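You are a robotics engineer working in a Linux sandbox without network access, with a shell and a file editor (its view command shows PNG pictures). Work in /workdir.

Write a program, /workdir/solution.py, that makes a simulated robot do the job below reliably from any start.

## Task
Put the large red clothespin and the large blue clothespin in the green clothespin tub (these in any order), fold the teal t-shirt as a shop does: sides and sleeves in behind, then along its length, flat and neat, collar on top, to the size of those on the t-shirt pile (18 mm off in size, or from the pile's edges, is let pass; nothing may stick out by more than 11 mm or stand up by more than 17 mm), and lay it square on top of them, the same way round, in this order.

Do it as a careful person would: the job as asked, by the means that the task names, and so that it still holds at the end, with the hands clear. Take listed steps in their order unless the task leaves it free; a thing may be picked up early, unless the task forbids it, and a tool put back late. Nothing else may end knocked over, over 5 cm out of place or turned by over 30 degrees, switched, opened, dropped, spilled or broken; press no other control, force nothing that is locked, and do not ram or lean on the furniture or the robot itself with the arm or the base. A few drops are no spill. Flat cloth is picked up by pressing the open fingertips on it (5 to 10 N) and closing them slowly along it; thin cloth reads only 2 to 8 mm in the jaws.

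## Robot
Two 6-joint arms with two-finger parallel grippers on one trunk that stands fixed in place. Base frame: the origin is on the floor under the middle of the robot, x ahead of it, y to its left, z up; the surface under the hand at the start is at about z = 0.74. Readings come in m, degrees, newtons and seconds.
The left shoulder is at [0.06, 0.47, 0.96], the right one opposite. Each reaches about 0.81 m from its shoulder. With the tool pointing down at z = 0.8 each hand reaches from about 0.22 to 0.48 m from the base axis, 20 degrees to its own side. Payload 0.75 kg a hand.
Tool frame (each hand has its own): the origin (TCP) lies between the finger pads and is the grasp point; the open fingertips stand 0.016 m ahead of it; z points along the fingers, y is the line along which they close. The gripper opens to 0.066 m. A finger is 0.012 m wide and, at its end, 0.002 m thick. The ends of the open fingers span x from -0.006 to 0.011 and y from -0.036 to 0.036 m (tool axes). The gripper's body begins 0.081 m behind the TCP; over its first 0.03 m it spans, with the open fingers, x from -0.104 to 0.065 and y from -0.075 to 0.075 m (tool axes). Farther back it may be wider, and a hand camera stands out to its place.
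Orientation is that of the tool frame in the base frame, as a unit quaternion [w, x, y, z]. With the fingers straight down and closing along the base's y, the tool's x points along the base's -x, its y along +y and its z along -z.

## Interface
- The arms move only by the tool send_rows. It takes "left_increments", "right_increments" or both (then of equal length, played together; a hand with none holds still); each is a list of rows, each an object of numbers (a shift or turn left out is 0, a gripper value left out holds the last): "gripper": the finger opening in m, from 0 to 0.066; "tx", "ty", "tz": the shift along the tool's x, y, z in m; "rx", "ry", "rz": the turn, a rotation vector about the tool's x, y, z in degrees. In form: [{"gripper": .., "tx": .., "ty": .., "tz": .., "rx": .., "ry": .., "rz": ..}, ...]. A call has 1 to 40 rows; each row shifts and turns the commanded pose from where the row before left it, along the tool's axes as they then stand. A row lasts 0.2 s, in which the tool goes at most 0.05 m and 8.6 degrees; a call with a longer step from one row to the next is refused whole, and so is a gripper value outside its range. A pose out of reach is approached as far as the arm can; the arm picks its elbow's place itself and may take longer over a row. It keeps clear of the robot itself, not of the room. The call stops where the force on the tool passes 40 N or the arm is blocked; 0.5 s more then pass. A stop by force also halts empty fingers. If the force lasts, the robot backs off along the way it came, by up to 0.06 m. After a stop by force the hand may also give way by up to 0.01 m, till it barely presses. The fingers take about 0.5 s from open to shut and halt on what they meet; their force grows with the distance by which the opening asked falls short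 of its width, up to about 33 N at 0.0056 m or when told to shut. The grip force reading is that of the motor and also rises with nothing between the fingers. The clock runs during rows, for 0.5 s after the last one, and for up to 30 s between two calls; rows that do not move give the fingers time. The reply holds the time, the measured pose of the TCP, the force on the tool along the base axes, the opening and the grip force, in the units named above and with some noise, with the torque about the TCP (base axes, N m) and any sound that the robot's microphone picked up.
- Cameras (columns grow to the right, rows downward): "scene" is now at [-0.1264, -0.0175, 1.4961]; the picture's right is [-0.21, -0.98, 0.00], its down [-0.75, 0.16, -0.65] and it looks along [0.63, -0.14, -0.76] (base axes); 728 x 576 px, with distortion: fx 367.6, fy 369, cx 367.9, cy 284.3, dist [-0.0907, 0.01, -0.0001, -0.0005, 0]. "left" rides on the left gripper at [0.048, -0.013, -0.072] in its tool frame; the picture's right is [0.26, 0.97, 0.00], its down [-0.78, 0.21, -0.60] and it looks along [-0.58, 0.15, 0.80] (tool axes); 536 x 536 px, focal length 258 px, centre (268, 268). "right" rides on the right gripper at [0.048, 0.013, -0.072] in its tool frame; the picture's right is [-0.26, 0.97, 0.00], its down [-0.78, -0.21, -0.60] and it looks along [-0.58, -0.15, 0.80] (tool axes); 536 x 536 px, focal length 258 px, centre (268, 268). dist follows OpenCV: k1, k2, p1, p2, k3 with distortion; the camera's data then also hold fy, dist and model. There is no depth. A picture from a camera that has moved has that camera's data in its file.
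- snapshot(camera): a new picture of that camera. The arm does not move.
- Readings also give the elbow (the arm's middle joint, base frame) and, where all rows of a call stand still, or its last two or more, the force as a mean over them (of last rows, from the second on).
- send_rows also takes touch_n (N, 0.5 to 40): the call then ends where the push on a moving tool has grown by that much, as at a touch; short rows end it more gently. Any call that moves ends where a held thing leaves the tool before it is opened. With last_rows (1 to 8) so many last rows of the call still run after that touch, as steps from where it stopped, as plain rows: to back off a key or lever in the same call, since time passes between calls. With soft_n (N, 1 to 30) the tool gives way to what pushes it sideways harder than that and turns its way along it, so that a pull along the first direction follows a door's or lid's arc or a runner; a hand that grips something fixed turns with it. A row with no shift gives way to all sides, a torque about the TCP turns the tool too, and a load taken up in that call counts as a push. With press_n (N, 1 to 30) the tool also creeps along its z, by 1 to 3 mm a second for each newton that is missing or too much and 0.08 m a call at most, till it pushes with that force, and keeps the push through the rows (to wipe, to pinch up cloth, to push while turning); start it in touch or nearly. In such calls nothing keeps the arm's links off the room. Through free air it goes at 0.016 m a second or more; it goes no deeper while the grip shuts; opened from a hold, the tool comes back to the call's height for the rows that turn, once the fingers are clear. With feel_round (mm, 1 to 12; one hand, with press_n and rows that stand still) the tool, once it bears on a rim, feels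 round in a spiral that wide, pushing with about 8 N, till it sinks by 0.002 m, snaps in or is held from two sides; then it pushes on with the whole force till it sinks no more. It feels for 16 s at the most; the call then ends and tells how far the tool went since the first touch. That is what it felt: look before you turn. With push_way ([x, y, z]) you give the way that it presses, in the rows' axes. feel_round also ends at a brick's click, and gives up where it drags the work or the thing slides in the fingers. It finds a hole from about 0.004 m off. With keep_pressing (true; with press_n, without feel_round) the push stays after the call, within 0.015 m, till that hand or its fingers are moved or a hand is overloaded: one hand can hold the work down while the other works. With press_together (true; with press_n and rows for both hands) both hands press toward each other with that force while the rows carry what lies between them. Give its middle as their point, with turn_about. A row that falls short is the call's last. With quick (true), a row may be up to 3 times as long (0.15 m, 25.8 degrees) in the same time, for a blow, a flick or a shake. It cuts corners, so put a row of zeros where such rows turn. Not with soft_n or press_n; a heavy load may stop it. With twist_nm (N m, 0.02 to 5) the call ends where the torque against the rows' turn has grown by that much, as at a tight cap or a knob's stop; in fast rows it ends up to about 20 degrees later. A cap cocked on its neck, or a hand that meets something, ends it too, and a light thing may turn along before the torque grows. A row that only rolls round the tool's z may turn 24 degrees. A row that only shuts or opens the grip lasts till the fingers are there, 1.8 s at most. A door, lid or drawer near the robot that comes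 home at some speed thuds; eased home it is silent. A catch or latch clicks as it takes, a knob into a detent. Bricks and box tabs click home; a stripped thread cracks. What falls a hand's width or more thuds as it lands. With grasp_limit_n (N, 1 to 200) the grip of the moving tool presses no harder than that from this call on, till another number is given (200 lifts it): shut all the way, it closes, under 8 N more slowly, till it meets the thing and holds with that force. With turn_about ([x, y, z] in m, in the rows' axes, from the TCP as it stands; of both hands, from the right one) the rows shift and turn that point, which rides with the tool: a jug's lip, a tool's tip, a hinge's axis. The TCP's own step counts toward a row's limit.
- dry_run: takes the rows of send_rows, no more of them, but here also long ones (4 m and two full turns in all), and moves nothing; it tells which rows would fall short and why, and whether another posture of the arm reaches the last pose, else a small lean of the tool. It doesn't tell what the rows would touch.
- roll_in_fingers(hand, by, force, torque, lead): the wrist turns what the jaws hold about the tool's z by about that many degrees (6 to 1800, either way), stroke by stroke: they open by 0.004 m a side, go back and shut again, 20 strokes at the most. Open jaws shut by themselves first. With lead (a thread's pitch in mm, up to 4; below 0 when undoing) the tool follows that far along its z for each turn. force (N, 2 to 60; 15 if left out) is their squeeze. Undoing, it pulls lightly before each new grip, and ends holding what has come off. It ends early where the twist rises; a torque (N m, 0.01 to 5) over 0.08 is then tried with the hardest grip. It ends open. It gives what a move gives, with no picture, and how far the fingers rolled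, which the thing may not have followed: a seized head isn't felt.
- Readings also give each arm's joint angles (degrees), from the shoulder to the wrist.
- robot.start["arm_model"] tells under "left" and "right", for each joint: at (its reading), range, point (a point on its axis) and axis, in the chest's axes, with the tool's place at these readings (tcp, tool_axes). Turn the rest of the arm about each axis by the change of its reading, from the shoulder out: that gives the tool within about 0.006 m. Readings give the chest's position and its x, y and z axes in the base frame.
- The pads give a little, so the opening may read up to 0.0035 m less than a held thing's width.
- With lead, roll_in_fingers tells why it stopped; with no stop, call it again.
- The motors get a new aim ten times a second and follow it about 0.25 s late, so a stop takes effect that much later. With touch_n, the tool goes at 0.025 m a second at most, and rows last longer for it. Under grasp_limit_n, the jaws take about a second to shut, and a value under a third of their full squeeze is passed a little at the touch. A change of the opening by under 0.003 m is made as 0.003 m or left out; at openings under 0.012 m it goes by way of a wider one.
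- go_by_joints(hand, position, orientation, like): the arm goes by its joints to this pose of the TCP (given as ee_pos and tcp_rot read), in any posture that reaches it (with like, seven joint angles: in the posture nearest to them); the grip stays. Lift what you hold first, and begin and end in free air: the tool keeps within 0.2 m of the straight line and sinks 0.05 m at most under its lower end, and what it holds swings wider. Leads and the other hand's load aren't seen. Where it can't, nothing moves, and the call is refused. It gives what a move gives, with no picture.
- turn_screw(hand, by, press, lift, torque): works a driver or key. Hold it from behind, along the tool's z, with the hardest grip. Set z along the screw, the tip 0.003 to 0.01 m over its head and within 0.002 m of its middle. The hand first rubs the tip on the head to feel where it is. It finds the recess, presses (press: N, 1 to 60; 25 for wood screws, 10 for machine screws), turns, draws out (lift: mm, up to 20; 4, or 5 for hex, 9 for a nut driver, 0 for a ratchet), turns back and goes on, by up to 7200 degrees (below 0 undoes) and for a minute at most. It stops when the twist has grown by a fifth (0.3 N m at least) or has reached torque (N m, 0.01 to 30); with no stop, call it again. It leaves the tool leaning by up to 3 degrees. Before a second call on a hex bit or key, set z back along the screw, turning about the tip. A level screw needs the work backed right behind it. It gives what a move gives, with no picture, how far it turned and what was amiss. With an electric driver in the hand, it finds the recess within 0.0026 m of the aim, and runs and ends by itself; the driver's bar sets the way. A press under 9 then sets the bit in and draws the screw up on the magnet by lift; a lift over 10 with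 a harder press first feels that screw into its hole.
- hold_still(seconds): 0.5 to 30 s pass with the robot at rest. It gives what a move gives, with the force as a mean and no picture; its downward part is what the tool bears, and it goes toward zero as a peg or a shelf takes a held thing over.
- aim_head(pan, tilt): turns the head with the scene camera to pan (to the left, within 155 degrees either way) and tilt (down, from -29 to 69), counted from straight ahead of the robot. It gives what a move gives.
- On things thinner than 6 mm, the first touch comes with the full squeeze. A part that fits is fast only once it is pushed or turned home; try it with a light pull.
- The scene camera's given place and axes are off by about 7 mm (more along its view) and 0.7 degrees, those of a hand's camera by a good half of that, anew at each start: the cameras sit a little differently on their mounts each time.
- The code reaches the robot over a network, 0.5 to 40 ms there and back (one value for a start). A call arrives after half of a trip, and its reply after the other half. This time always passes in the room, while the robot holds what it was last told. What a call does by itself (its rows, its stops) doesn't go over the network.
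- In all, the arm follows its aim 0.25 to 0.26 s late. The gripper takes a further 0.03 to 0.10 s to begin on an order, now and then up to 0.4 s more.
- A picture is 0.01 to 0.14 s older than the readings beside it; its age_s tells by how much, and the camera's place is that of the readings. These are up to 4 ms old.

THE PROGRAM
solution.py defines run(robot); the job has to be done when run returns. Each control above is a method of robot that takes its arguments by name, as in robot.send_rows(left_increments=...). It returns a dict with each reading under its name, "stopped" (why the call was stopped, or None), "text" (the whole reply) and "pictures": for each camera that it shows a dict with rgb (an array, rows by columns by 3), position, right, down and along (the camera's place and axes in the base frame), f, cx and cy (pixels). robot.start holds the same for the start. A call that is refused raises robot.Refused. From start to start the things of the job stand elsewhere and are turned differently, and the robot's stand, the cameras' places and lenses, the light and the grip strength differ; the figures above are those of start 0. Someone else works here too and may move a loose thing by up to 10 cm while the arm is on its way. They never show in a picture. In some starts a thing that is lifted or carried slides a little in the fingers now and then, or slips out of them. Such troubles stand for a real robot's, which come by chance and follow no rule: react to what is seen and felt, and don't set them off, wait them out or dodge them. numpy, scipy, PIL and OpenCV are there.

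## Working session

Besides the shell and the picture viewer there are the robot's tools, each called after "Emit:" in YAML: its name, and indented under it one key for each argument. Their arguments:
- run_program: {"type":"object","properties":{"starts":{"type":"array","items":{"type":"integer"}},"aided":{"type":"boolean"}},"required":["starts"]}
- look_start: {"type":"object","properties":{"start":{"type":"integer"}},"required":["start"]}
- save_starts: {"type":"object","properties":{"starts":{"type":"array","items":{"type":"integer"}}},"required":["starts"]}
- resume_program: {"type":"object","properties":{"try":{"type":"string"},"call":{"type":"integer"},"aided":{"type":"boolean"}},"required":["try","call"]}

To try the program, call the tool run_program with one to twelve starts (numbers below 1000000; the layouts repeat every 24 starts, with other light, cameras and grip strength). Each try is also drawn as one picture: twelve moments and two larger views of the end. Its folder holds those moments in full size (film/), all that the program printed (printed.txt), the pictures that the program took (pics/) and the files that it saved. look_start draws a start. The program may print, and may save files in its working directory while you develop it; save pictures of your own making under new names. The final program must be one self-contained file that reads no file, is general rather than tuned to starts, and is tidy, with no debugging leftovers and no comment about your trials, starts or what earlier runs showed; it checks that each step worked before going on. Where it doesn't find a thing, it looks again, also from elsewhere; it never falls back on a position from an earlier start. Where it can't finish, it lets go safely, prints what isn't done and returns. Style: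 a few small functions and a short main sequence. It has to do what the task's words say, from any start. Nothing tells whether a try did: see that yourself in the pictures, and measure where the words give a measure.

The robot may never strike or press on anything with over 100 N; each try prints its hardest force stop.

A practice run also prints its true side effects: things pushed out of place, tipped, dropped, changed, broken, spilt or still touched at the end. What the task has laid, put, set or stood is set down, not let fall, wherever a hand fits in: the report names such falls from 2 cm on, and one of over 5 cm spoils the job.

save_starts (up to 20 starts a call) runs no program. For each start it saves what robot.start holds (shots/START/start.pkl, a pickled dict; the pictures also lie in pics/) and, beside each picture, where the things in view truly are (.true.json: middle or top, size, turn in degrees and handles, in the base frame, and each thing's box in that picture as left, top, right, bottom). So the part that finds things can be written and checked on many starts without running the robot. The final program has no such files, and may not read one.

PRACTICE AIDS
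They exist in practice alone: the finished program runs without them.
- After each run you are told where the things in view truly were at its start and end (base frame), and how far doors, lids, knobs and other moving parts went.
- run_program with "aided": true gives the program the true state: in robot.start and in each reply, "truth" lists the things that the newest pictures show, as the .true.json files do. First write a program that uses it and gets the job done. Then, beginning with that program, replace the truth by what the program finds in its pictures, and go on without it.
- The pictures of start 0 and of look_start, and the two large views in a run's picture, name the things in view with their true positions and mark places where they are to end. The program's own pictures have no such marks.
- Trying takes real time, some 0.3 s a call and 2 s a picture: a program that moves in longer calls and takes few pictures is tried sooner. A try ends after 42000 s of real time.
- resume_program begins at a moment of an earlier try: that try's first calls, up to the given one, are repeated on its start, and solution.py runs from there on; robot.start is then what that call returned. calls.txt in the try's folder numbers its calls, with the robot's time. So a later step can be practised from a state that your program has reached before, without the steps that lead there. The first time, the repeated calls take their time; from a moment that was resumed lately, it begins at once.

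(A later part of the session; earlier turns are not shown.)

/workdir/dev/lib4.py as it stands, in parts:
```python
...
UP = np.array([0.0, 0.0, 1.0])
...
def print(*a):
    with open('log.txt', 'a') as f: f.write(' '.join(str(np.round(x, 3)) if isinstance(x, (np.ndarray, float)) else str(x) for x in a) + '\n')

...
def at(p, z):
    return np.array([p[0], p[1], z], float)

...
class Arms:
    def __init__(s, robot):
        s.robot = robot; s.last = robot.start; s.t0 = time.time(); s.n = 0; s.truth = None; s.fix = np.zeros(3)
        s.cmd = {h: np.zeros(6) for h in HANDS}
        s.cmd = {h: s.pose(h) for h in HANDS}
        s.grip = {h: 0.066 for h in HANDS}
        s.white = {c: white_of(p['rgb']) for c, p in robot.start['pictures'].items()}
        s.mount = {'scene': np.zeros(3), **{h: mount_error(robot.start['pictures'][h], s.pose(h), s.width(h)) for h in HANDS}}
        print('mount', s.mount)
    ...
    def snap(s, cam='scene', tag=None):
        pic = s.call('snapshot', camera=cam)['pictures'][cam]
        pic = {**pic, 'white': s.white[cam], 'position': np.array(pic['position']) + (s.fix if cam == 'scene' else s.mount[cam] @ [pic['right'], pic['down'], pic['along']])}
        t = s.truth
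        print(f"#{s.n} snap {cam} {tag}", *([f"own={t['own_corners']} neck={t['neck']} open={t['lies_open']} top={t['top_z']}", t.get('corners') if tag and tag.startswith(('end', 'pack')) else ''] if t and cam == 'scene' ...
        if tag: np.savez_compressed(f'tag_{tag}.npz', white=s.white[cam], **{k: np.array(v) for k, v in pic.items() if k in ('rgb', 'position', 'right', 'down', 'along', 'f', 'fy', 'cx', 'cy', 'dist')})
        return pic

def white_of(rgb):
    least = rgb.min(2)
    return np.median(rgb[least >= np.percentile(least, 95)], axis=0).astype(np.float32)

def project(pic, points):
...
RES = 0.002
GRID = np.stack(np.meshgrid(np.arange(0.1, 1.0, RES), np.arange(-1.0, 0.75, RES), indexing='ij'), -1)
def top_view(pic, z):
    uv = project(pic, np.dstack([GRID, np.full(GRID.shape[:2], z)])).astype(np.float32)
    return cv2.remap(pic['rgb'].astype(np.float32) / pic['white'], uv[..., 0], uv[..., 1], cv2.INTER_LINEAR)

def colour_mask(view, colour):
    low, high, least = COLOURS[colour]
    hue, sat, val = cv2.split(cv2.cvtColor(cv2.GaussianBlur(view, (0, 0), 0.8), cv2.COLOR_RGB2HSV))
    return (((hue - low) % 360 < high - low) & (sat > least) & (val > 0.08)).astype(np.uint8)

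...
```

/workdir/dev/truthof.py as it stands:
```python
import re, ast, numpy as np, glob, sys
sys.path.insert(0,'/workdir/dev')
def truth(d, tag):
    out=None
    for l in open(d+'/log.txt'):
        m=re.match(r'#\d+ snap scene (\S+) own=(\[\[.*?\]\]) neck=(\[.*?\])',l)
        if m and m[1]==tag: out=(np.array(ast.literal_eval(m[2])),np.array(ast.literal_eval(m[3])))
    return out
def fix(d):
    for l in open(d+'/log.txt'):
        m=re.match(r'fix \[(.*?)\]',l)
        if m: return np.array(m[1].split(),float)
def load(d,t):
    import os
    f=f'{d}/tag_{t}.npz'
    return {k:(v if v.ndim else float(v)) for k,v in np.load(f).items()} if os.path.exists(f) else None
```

View /tmp/m.png

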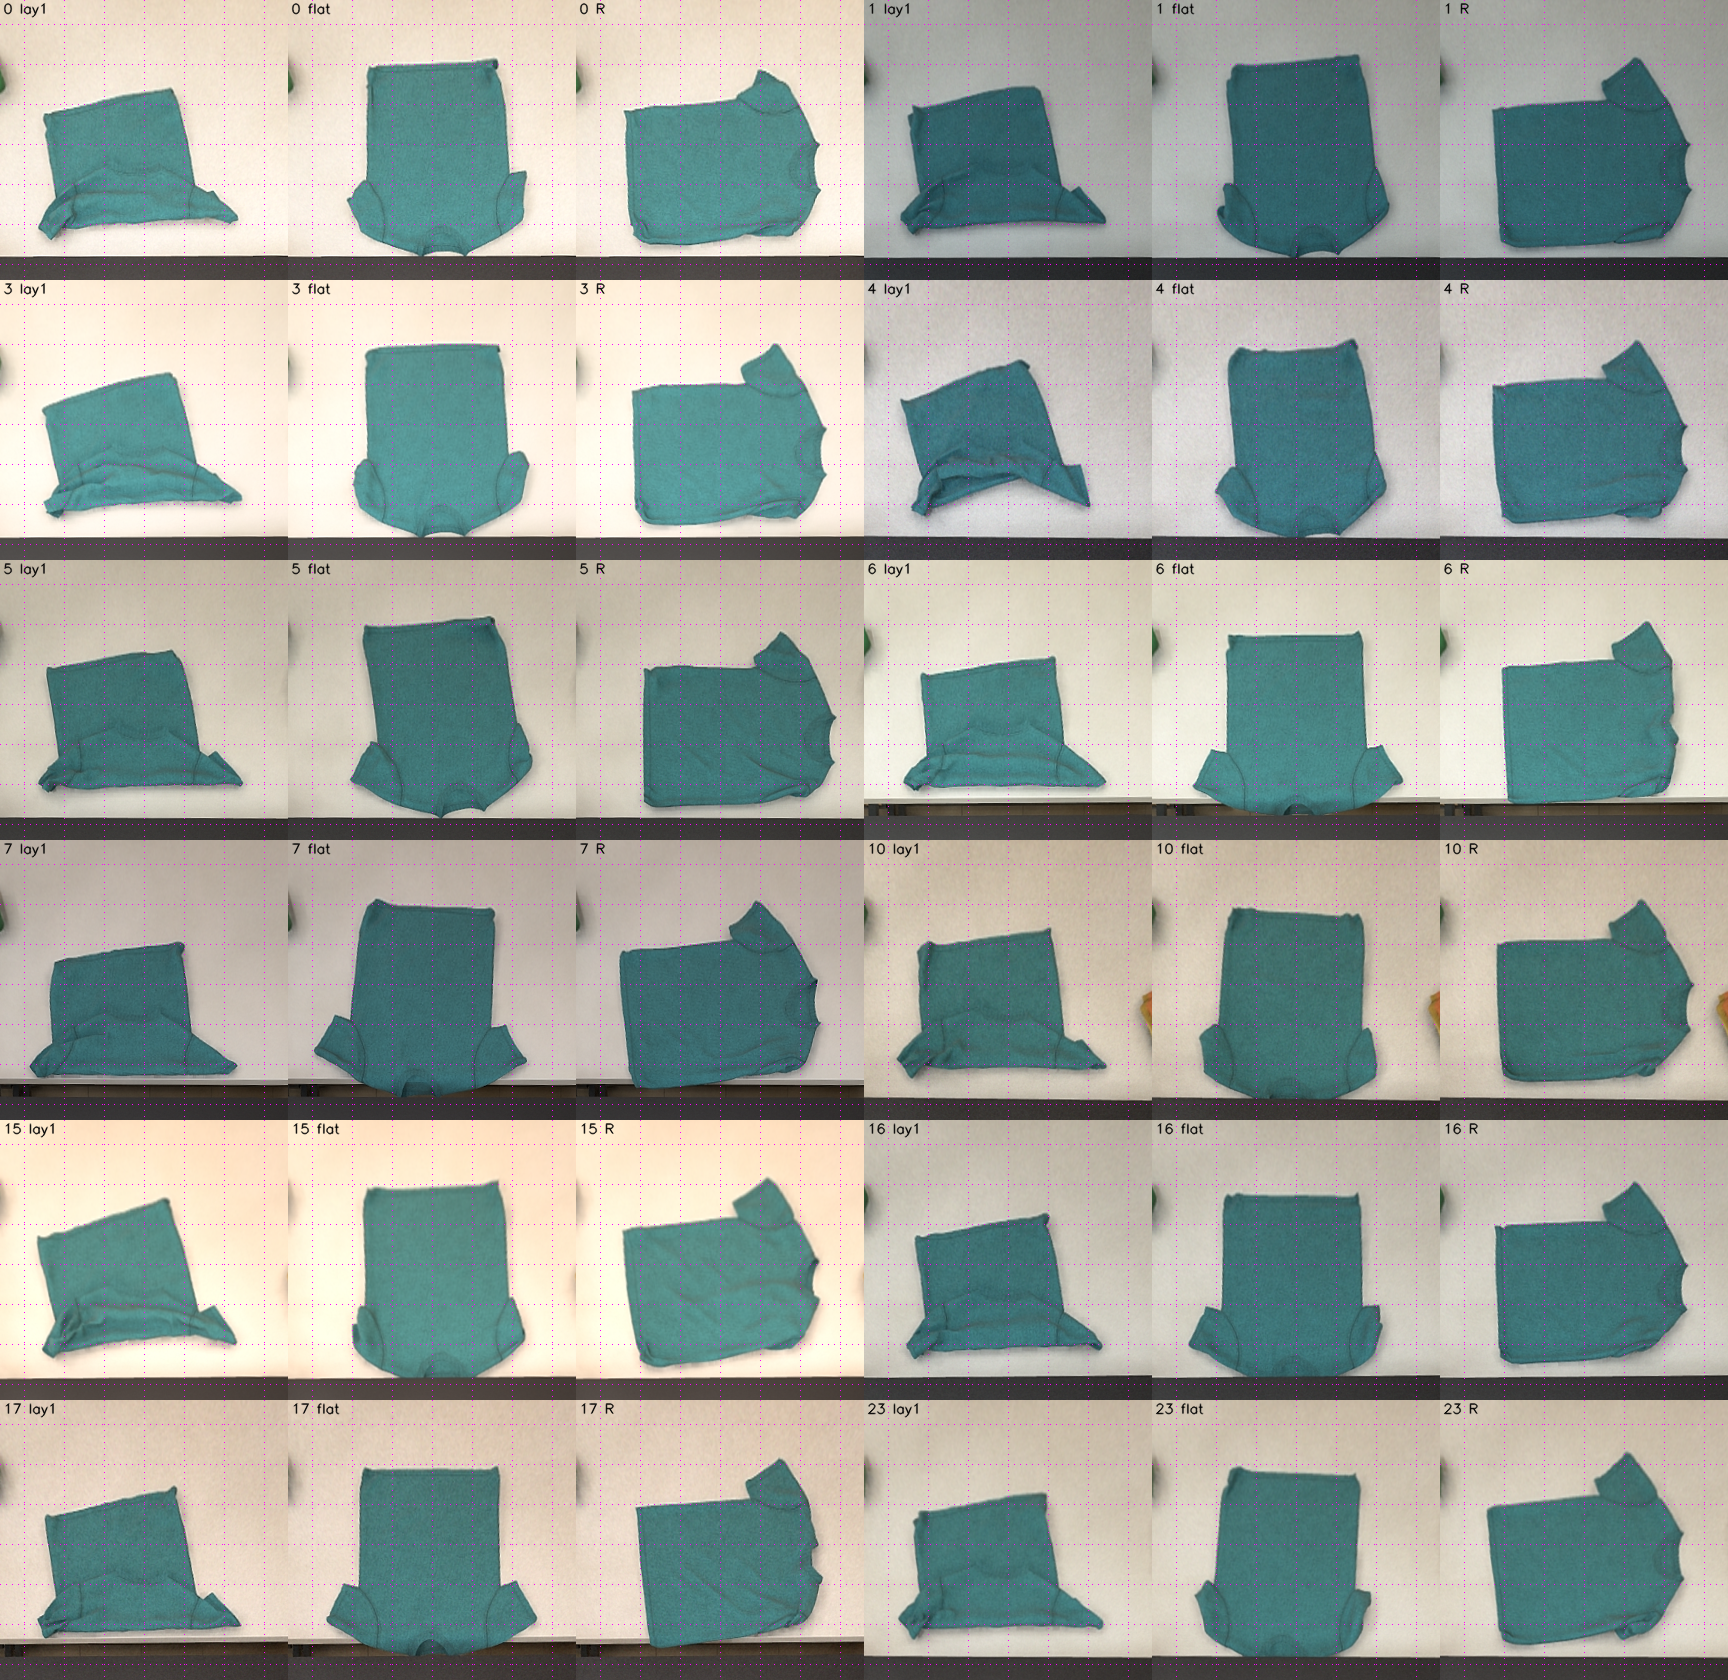

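```bash
cd /workdir; cat > /tmp/v3.py <<'EOF'
import sys,pickle,json; sys.path.insert(0,'/workdir/dev')
from lib4 import *
import builtins; print=builtins.print
from truthof import load
ims=[]
def blobs(pic,colour,z):
    mask=cv2.morphologyEx(colour_mask(top_view(pic,z),colour),cv2.MORPH_CLOSE,np.ones((5,5)))
    out=[]
    for c in cv2.findContours(mask,cv2.RETR_EXTERNAL,cv2.CHAIN_APPROX_NONE)[0]:
        if len(c)>15:
            P=GRID[c[:,0,1],c[:,0,0]].astype(np.float32); m,(a,b),ang=cv2.minAreaRect(P)
            if a<b: a,b,ang=b,a,ang+90
            out.append((np.round(m,3).tolist(),round(a,3),round(b,3),round(ang)))
    return out
for s in [0,1,3,4,5,6,7,10,15,16,17,23]:
    p=load(f'/workdir/runs/020_start{s}','start'); T={t['name']:t for t in json.load(open(f'/workdir/shots/{s}/pics/000_scene.true.json'))['things']}
    print(s,'red',T['large red clothespin']['centre'][:2],T['large red clothespin']['yaw'],blobs(p,'red',0.75))
    print('  blue',T['large blue clothespin']['centre'][:2],T['large blue clothespin']['yaw'],blobs(p,'blue',0.75))
    print('  tub',T['peg tub']['top'][:2],T['peg tub']['yaw'],blobs(p,'green',0.765))
EOF
python3 /tmp/v3.py | cut -c1-330; COLS=4 python3 dev/view.py 020 0,3,6,10,15,16,17,23 start 0.15 0.85 -0.4 0.75 0.0025 0.75
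```

```text
0 red [0.292, 0.067] 167.0 [([0.636, 0.647], 0.201, 0.193, 52), ([0.296, 0.061], 0.085, 0.019, 168)]
  blue [0.448, 0.064] -96.0 [([0.451, 0.058], 0.081, 0.025, 83)]
  tub [0.553, 0.215] -64.0 [([0.556, 0.207], 0.127, 0.123, 117)]
1 red [0.439, 0.055] -58.0 [([0.63, 0.743], 0.02, 0.01, 0), ([0.581, 0.731], 0.052, 0.011, 50), ([0.661, 0.668], 0.21, 0.2, 52), ([0.461, 0.06], 0.084, 0.026, 121)]
  blue [0.288, 0.086] -112.0 [([0.308, 0.09], 0.084, 0.022, 68)]
  tub [0.531, 0.215] -55.0 [([0.555, 0.219], 0.134, 0.127, 125)]
3 red [0.242, 0.277] 79.0 [([0.519, 0.659], 0.206, 0.204, 54), ([0.232, 0.275], 0.085, 0.022, 81)]
  blue [0.314, 0.074] -57.0 [([0.303, 0.073], 0.081, 0.021, 124)]
  tub [0.46, 0.087] -106.0 [([0.449, 0.089], 0.13, 0.115, 74)]
4 red [0.302, 0.197] -70.0 [([0.633, 0.744], 0.018, 0.008, 180), ([0.657, 0.667], 0.23, 0.162, 180), ([0.314, 0.205], 0.082, 0.024, 108)]
  blue [0.381, 0.116] -107.0 [([0.393, 0.123], 0.084, 0.023, 72)]
  tub [0.554, 0.218] -124.0 [([0.569, 0.226], 0.15, 0.112, 55)]
5 red [0.282, 0.29] 41.0 [([0.647, 0.67], 0.23, 0.156, 180), ([0.288, 0.299], 0.088, 0.019, 42)]
  blue [0.383, 0.234] 91.0 [([0.389, 0.245], 0.082, 0.026, 90)]
  tub [0.544, 0.256] -117.0 [([0.554, 0.268], 0.149, 0.116, 63)]
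6 red [0.328, 0.131] -88.0 [([0.681, 0.615], 0.212, 0.197, 27), ([0.323, 0.123], 0.082, 0.023, 94)]
  blue [0.397, 0.208] 88.0 [([0.391, 0.198], 0.08, 0.022, 90)]
  tub [0.586, 0.096] -123.0 [([0.577, 0.091], 0.139, 0.116, 58)]
7 red [0.332, 0.145] -72.0 [([0.618, 0.739], 0.024, 0.018, 180), ([0.703, 0.702], 0.198, 0.174, 54), ([0.337, 0.148], 0.083, 0.026, 108)]
  blue [0.422, 0.123] -74.0 [([0.427, 0.126], 0.082, 0.027, 106)]
  tub [0.534, 0.153] -73.0 [([0.54, 0.154], 0.129, 0.126, 107)]
10 red [0.302, 0.21] 15.0 [([0.598, 0.728], 0.016, 0.008, 27), ([0.604, 0.692], 0.053, 0.032, 54), ([0.565, 0.74], 0.022, 0.016, 180), ([0.519, 0.738], 0.046, 0.02, 180), ([0.29, 0.204], 0.083, 0.019, 15)]
  blue [0.263, 0.338] -114.0 [([0.256, 0.335], 0.085, 0.019, 63)]
  tub [0.465, 0.265] -108.0 [([0.459, 0.259], 0.142, 0.114, 71)]
15 red [0.319, 0.225] 55.0 [([0.664, 0.721], 0.105, 0.052, 45), ([0.557, 0.742], 0.03, 0.012, 0), ([0.319, 0.222], 0.084, 0.022, 56)]
  blue [0.446, 0.231] -133.0 [([0.45, 0.233], 0.075, 0.016, 45)]
  tub [0.564, 0.336] -108.0 [([0.567, 0.339], 0.14, 0.115, 73)]
16 red [0.306, 0.103] -55.0 [([0.594, 0.738], 0.031, 0.014, 37), ([0.606, 0.701], 0.2, 0.194, 143), ([0.293, 0.104], 0.082, 0.023, 124)]
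  blue [0.276, 0.222] -95.0 [([0.262, 0.221], 0.082, 0.022, 84)]
  tub [0.532, 0.129] -114.0 [([0.515, 0.132], 0.137, 0.116, 67)]
17 red [0.462, 0.135] -122.0 [([0.69, 0.719], 0.148, 0.129, 55), ([0.604, 0.739], 0.024, 0.018, 180), ([0.463, 0.143], 0.087, 0.024, 56)]
  blue [0.405, 0.284] -122.0 [([0.406, 0.291], 0.085, 0.019, 56)]
  tub [0.576, 0.312] -96.0 [([0.574, 0.322], 0.137, 0.124, 85)]
23 red [0.294, 0.342] 132.0 [([0.676, 0.67], 0.161, 0.077, 51), ([0.573, 0.732], 0.119, 0.072, 43), ([0.304, 0.319], 0.081, 0.025, 135)]
  blue [0.272, 0.241] -86.0 [([0.28, 0.22], 0.081, 0.022, 94)]
  tub [0.463, 0.253] -93.0 [([0.469, 0.231], 0.13, 0.117, 87)]
```

View /tmp/m.png

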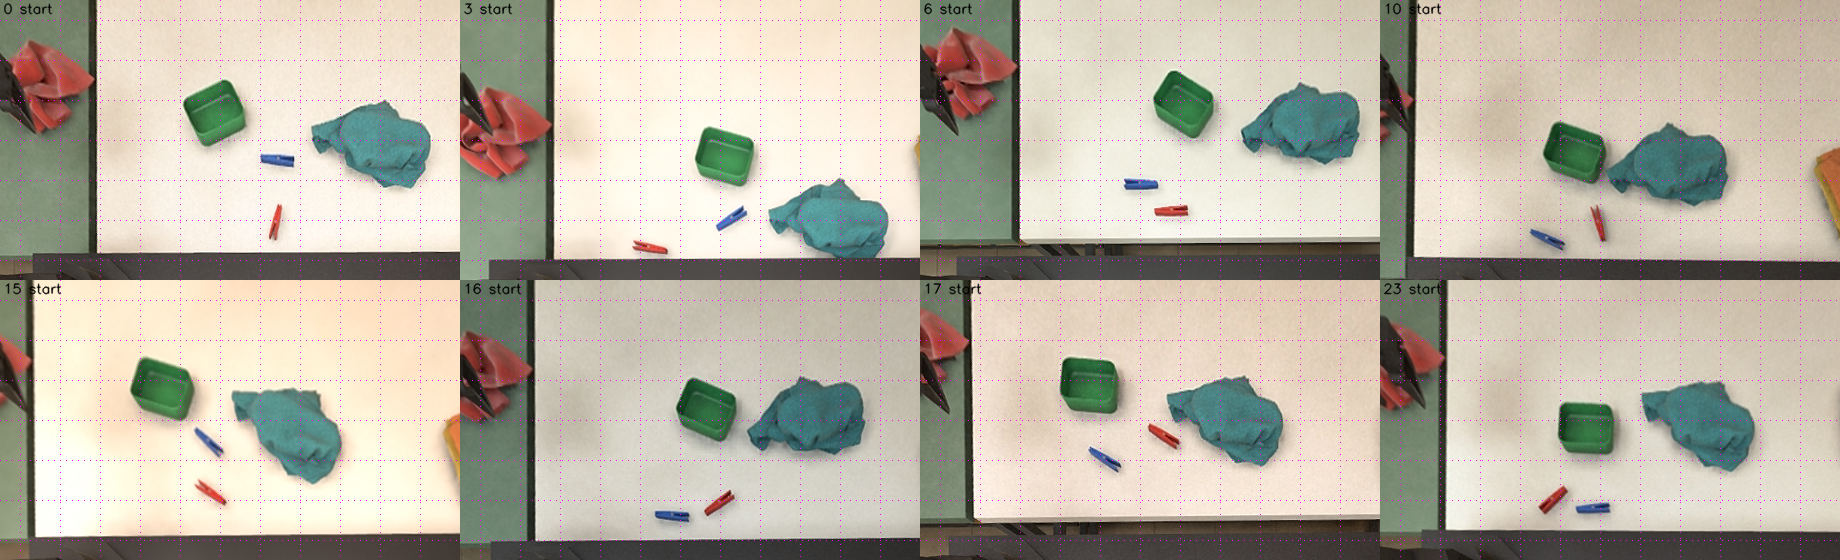

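```bash
cd /workdir; cat > /tmp/v4.py <<'EOF'
import sys,pickle,json; sys.path.insert(0,'/workdir/dev')
from lib4 import *
import builtins; print=builtins.print
ims=[]
for s in [2,18,21,13,14,9,11,19]:
    st=pickle.load(open(f'/workdir/shots/{s}/start.pkl','rb')); p=st['pictures']['scene']; p={**p,'white':white_of(p['rgb']),'position':np.array(p['position'])}
    v=np.clip(top_view(p,0.745)*225,0,255).astype(np.uint8)[::-1,::-1,::-1].copy()
    for x in np.arange(-1,1.01,0.1):
        r=int(round((1.0-x)/RES)); c=int(round((0.75-x)/RES))
        if 0<=r<v.shape[0]: v[r,::6]=(255,0,255)
        if 0<=c<v.shape[1]: v[::6,c]=(255,0,255)
    cv2.putText(v,str(s),(3,70),0,0.7,(0,0,255),2); ims.append(v[50:,:820])
cv2.imwrite('/tmp/m.png',np.vstack([np.hstack(ims[k:k+2]) for k in range(0,8,2)]))
EOF
python3 /tmp/v4.py
```

```text
(no output)
```

View /tmp/m.png

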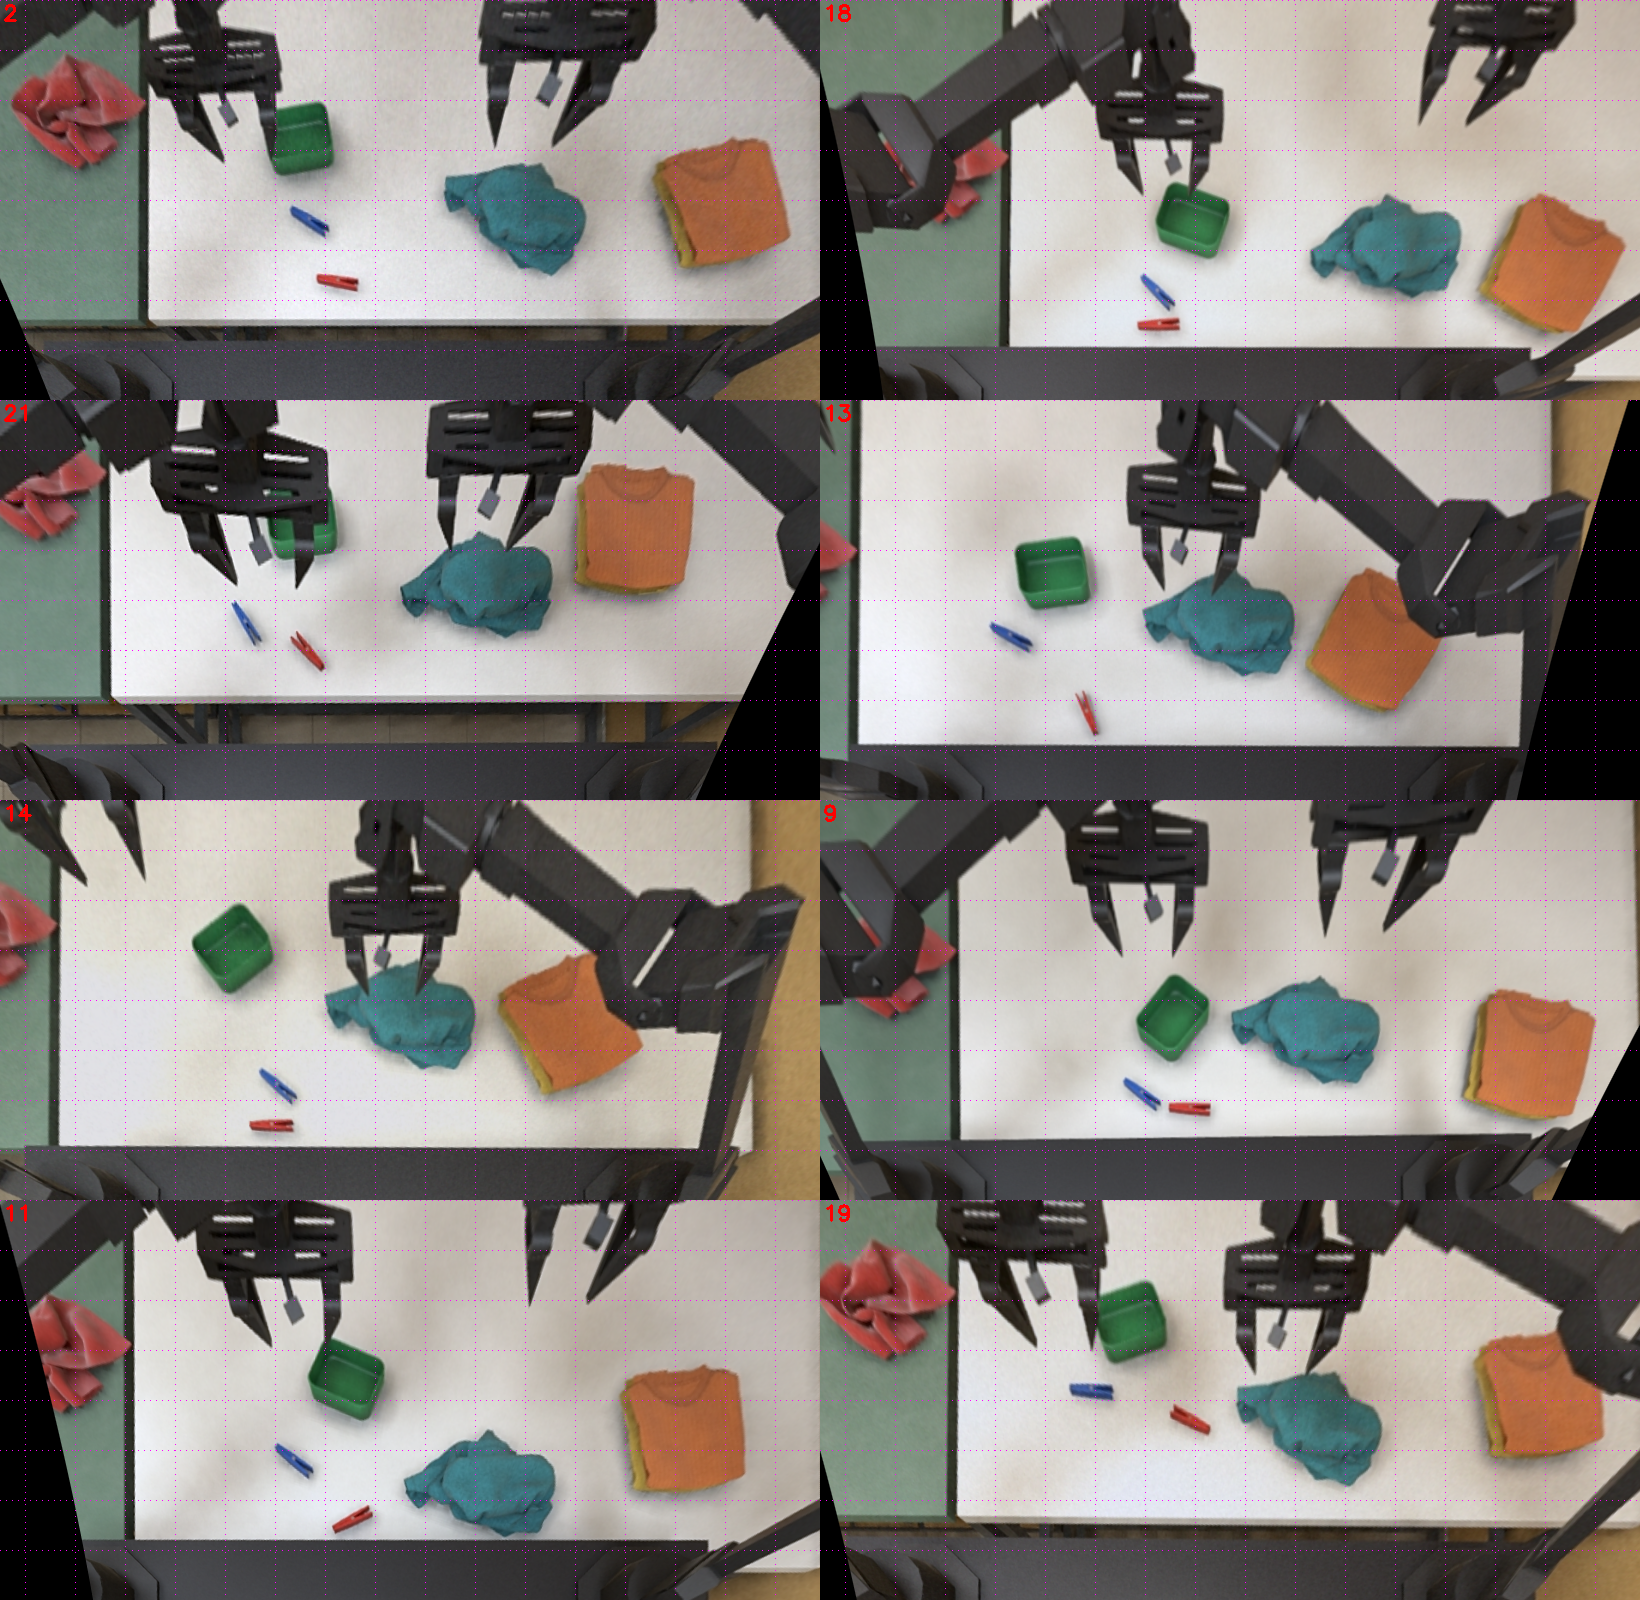

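```bash
cd /workdir; cat > /tmp/v5.py <<'EOF'
import sys; sys.path.insert(0,'/workdir/dev')
from truthof import *; from lib4 import *
import builtins; print=builtins.print
def crop(p,c,u,half=70,z=0.746):
    st=np.arange(-half,half+1)*0.001; v=np.cross(UP,u)
    P=at(c,z)-st[:,None,None]*u-st[None,:,None]*v
    uv=project(p,P).astype(np.float32); im=cv2.remap(p['rgb'].astype(np.float32),uv[...,0],uv[...,1],cv2.INTER_CUBIC)[...,1]
    m=np.median(im[half:,:]); return cv2.resize(np.clip((im/m-0.6)*400,0,255).astype(np.uint8),None,fx=1.05,fy=1.05)
rows=[]
for run,tag,hand in (('020','R',0),('020','Z0prer',1),('020','strip',0),('014','B',0),('014','Aprer',1),('013','flat',0),('013','neck',1),('012','over',0),('015','Z0',0)):
    row=[]
    for s in [0,1,3,4,5,6,7,10,15,16,17,23]:
        d=f'/workdir/runs/{run}_start{s}'; p=load(d,tag); t=truth(d,{'Z0prer':'R','Aprer':'B','neck':'flat'}.get(tag,tag))
        if p is None or t is None: row.append(np.zeros((148,148),np.uint8)); continue
        own,neck=t; u=at(neck-own[:2].mean(0),0); u/=np.linalg.norm(u)
        row.append(crop(p,neck-u*0.02,u))
    rows.append(np.hstack(row))
cv2.imwrite('/tmp/m.png',np.vstack(rows))
EOF
python3 /tmp/v5.py
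```

```text
/tmp/v5.py:8: RuntimeWarning: invalid value encountered in divide
  m=np.median(im[half:,:]); return cv2.resize(np.clip((im/m-0.6)*400,0,255).astype(np.uint8),None,fx=1.05,fy=1.05)
/tmp/v5.py:8: RuntimeWarning: invalid value encountered in cast
  m=np.median(im[half:,:]); return cv2.resize(np.clip((im/m-0.6)*400,0,255).astype(np.uint8),None,fx=1.05,fy=1.05)
Traceback (most recent call last):
  File "/tmp/v5.py", line 13, in <module>
    d=f'/workdir/runs/{run}_start{s}'; p=load(d,tag); t=truth(d,{'Z0prer':'R','Aprer':'B','neck':'flat'}.get(tag,tag))
                                                        ~~~~~^^^^^^^^^^^^^^^^^^^^^^^^^^^^^^^^^^^^^^^^^^^^^^^^^^^^^^^^^
  File "/workdir/dev/truthof.py", line 5, in truth
    for l in open(d+'/log.txt'):
             ~~~~^^^^^^^^^^^^^^
FileNotFoundError: [Errno 2] No such file or directory: '/workdir/runs/013_start3/log.txt'
```

View /tmp/m.png

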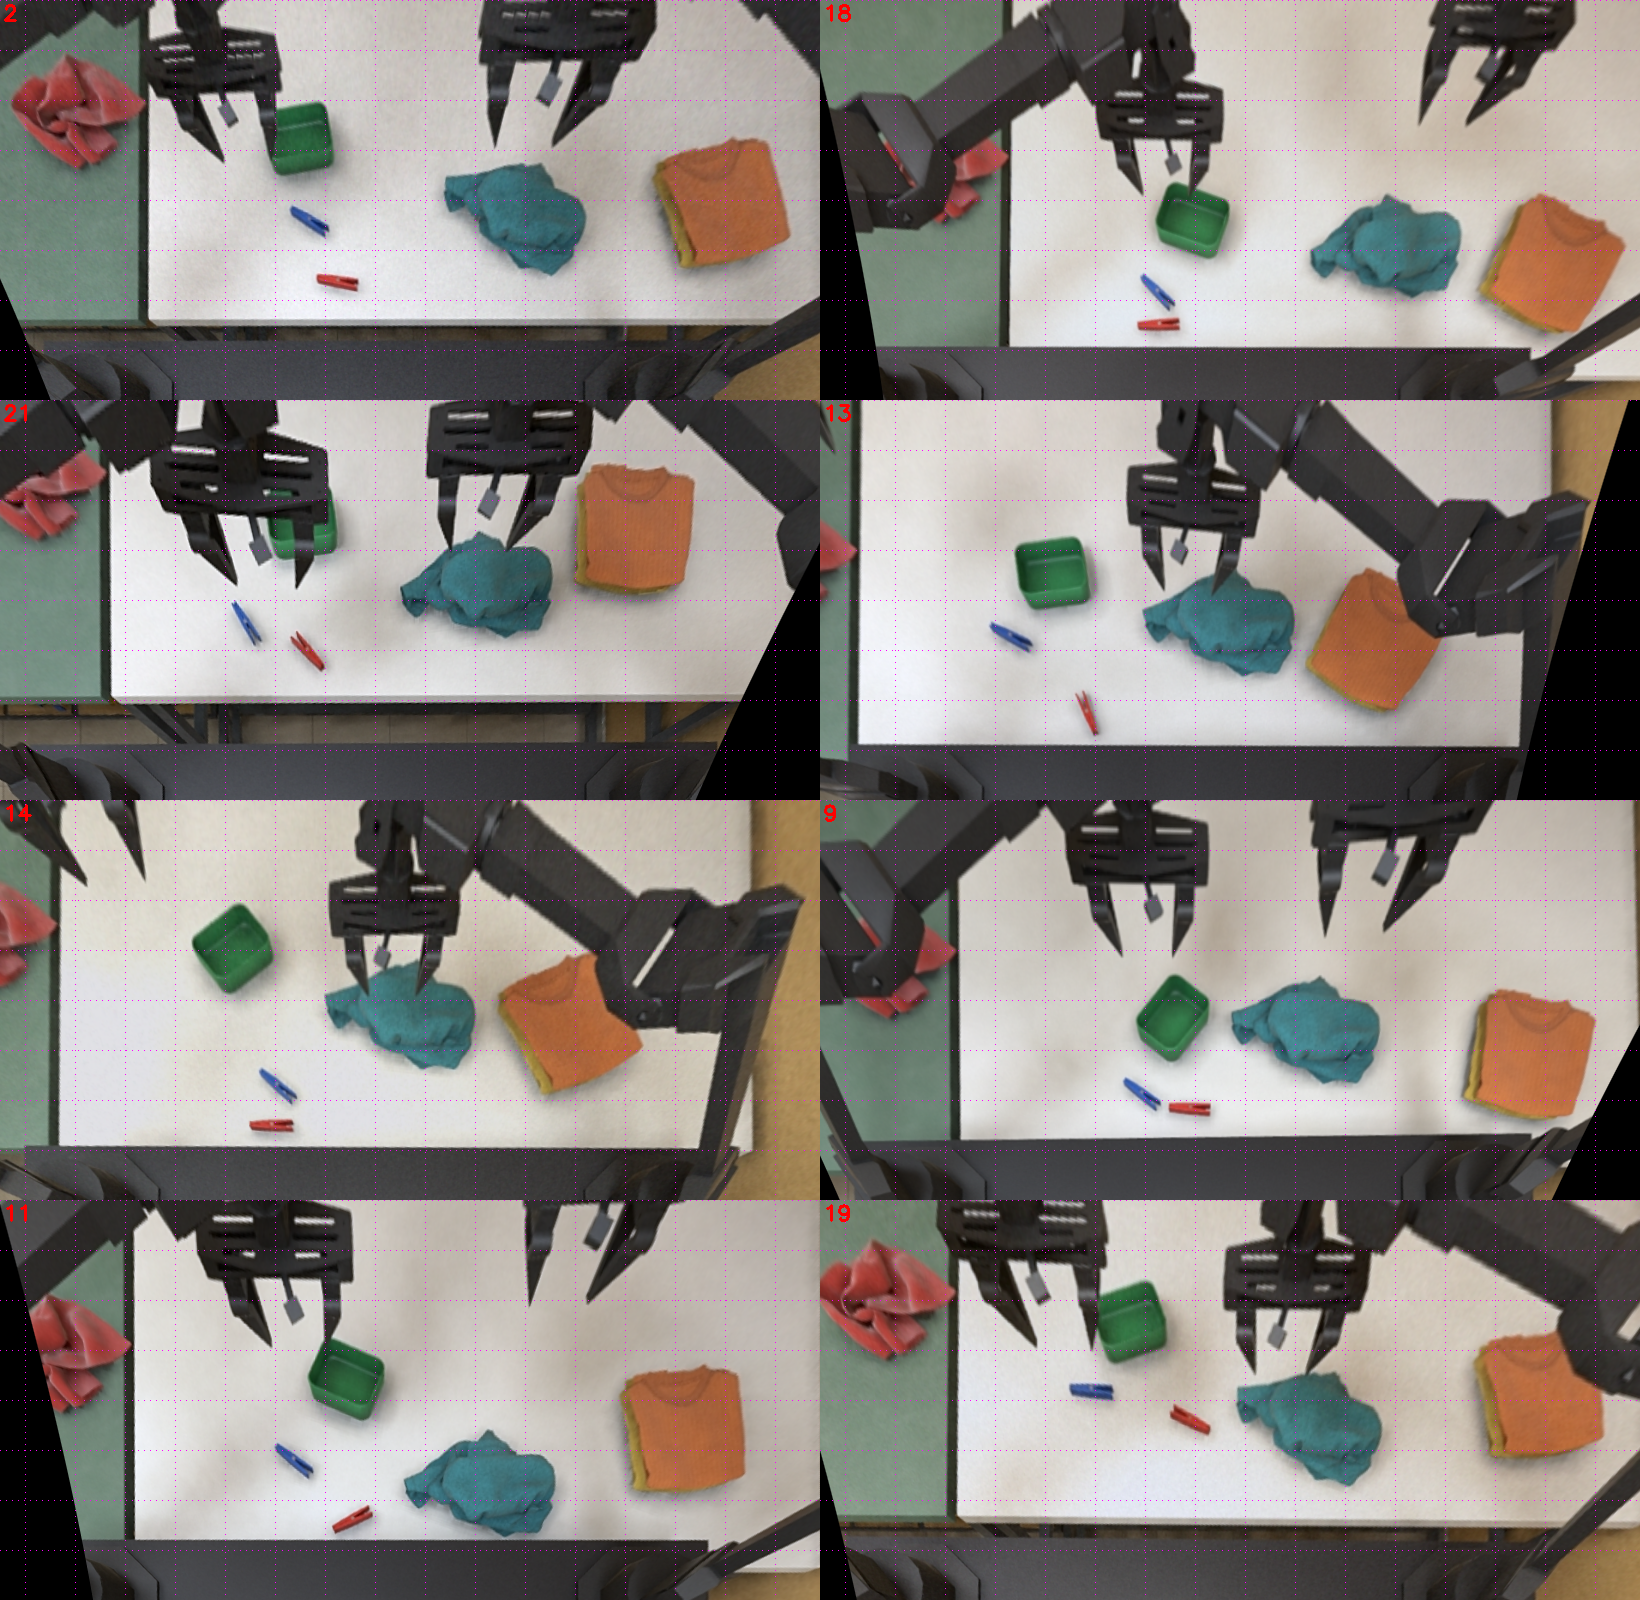

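```bash
cd /workdir; sed -i "s/p=load(d,tag); t=truth(d,/p=load(d,tag); t=p and truth(d,/" /tmp/v5.py; python3 /tmp/v5.py 2>&1 | grep -v -i -e warn -e 'm=np'
```

```text
(no output)
```

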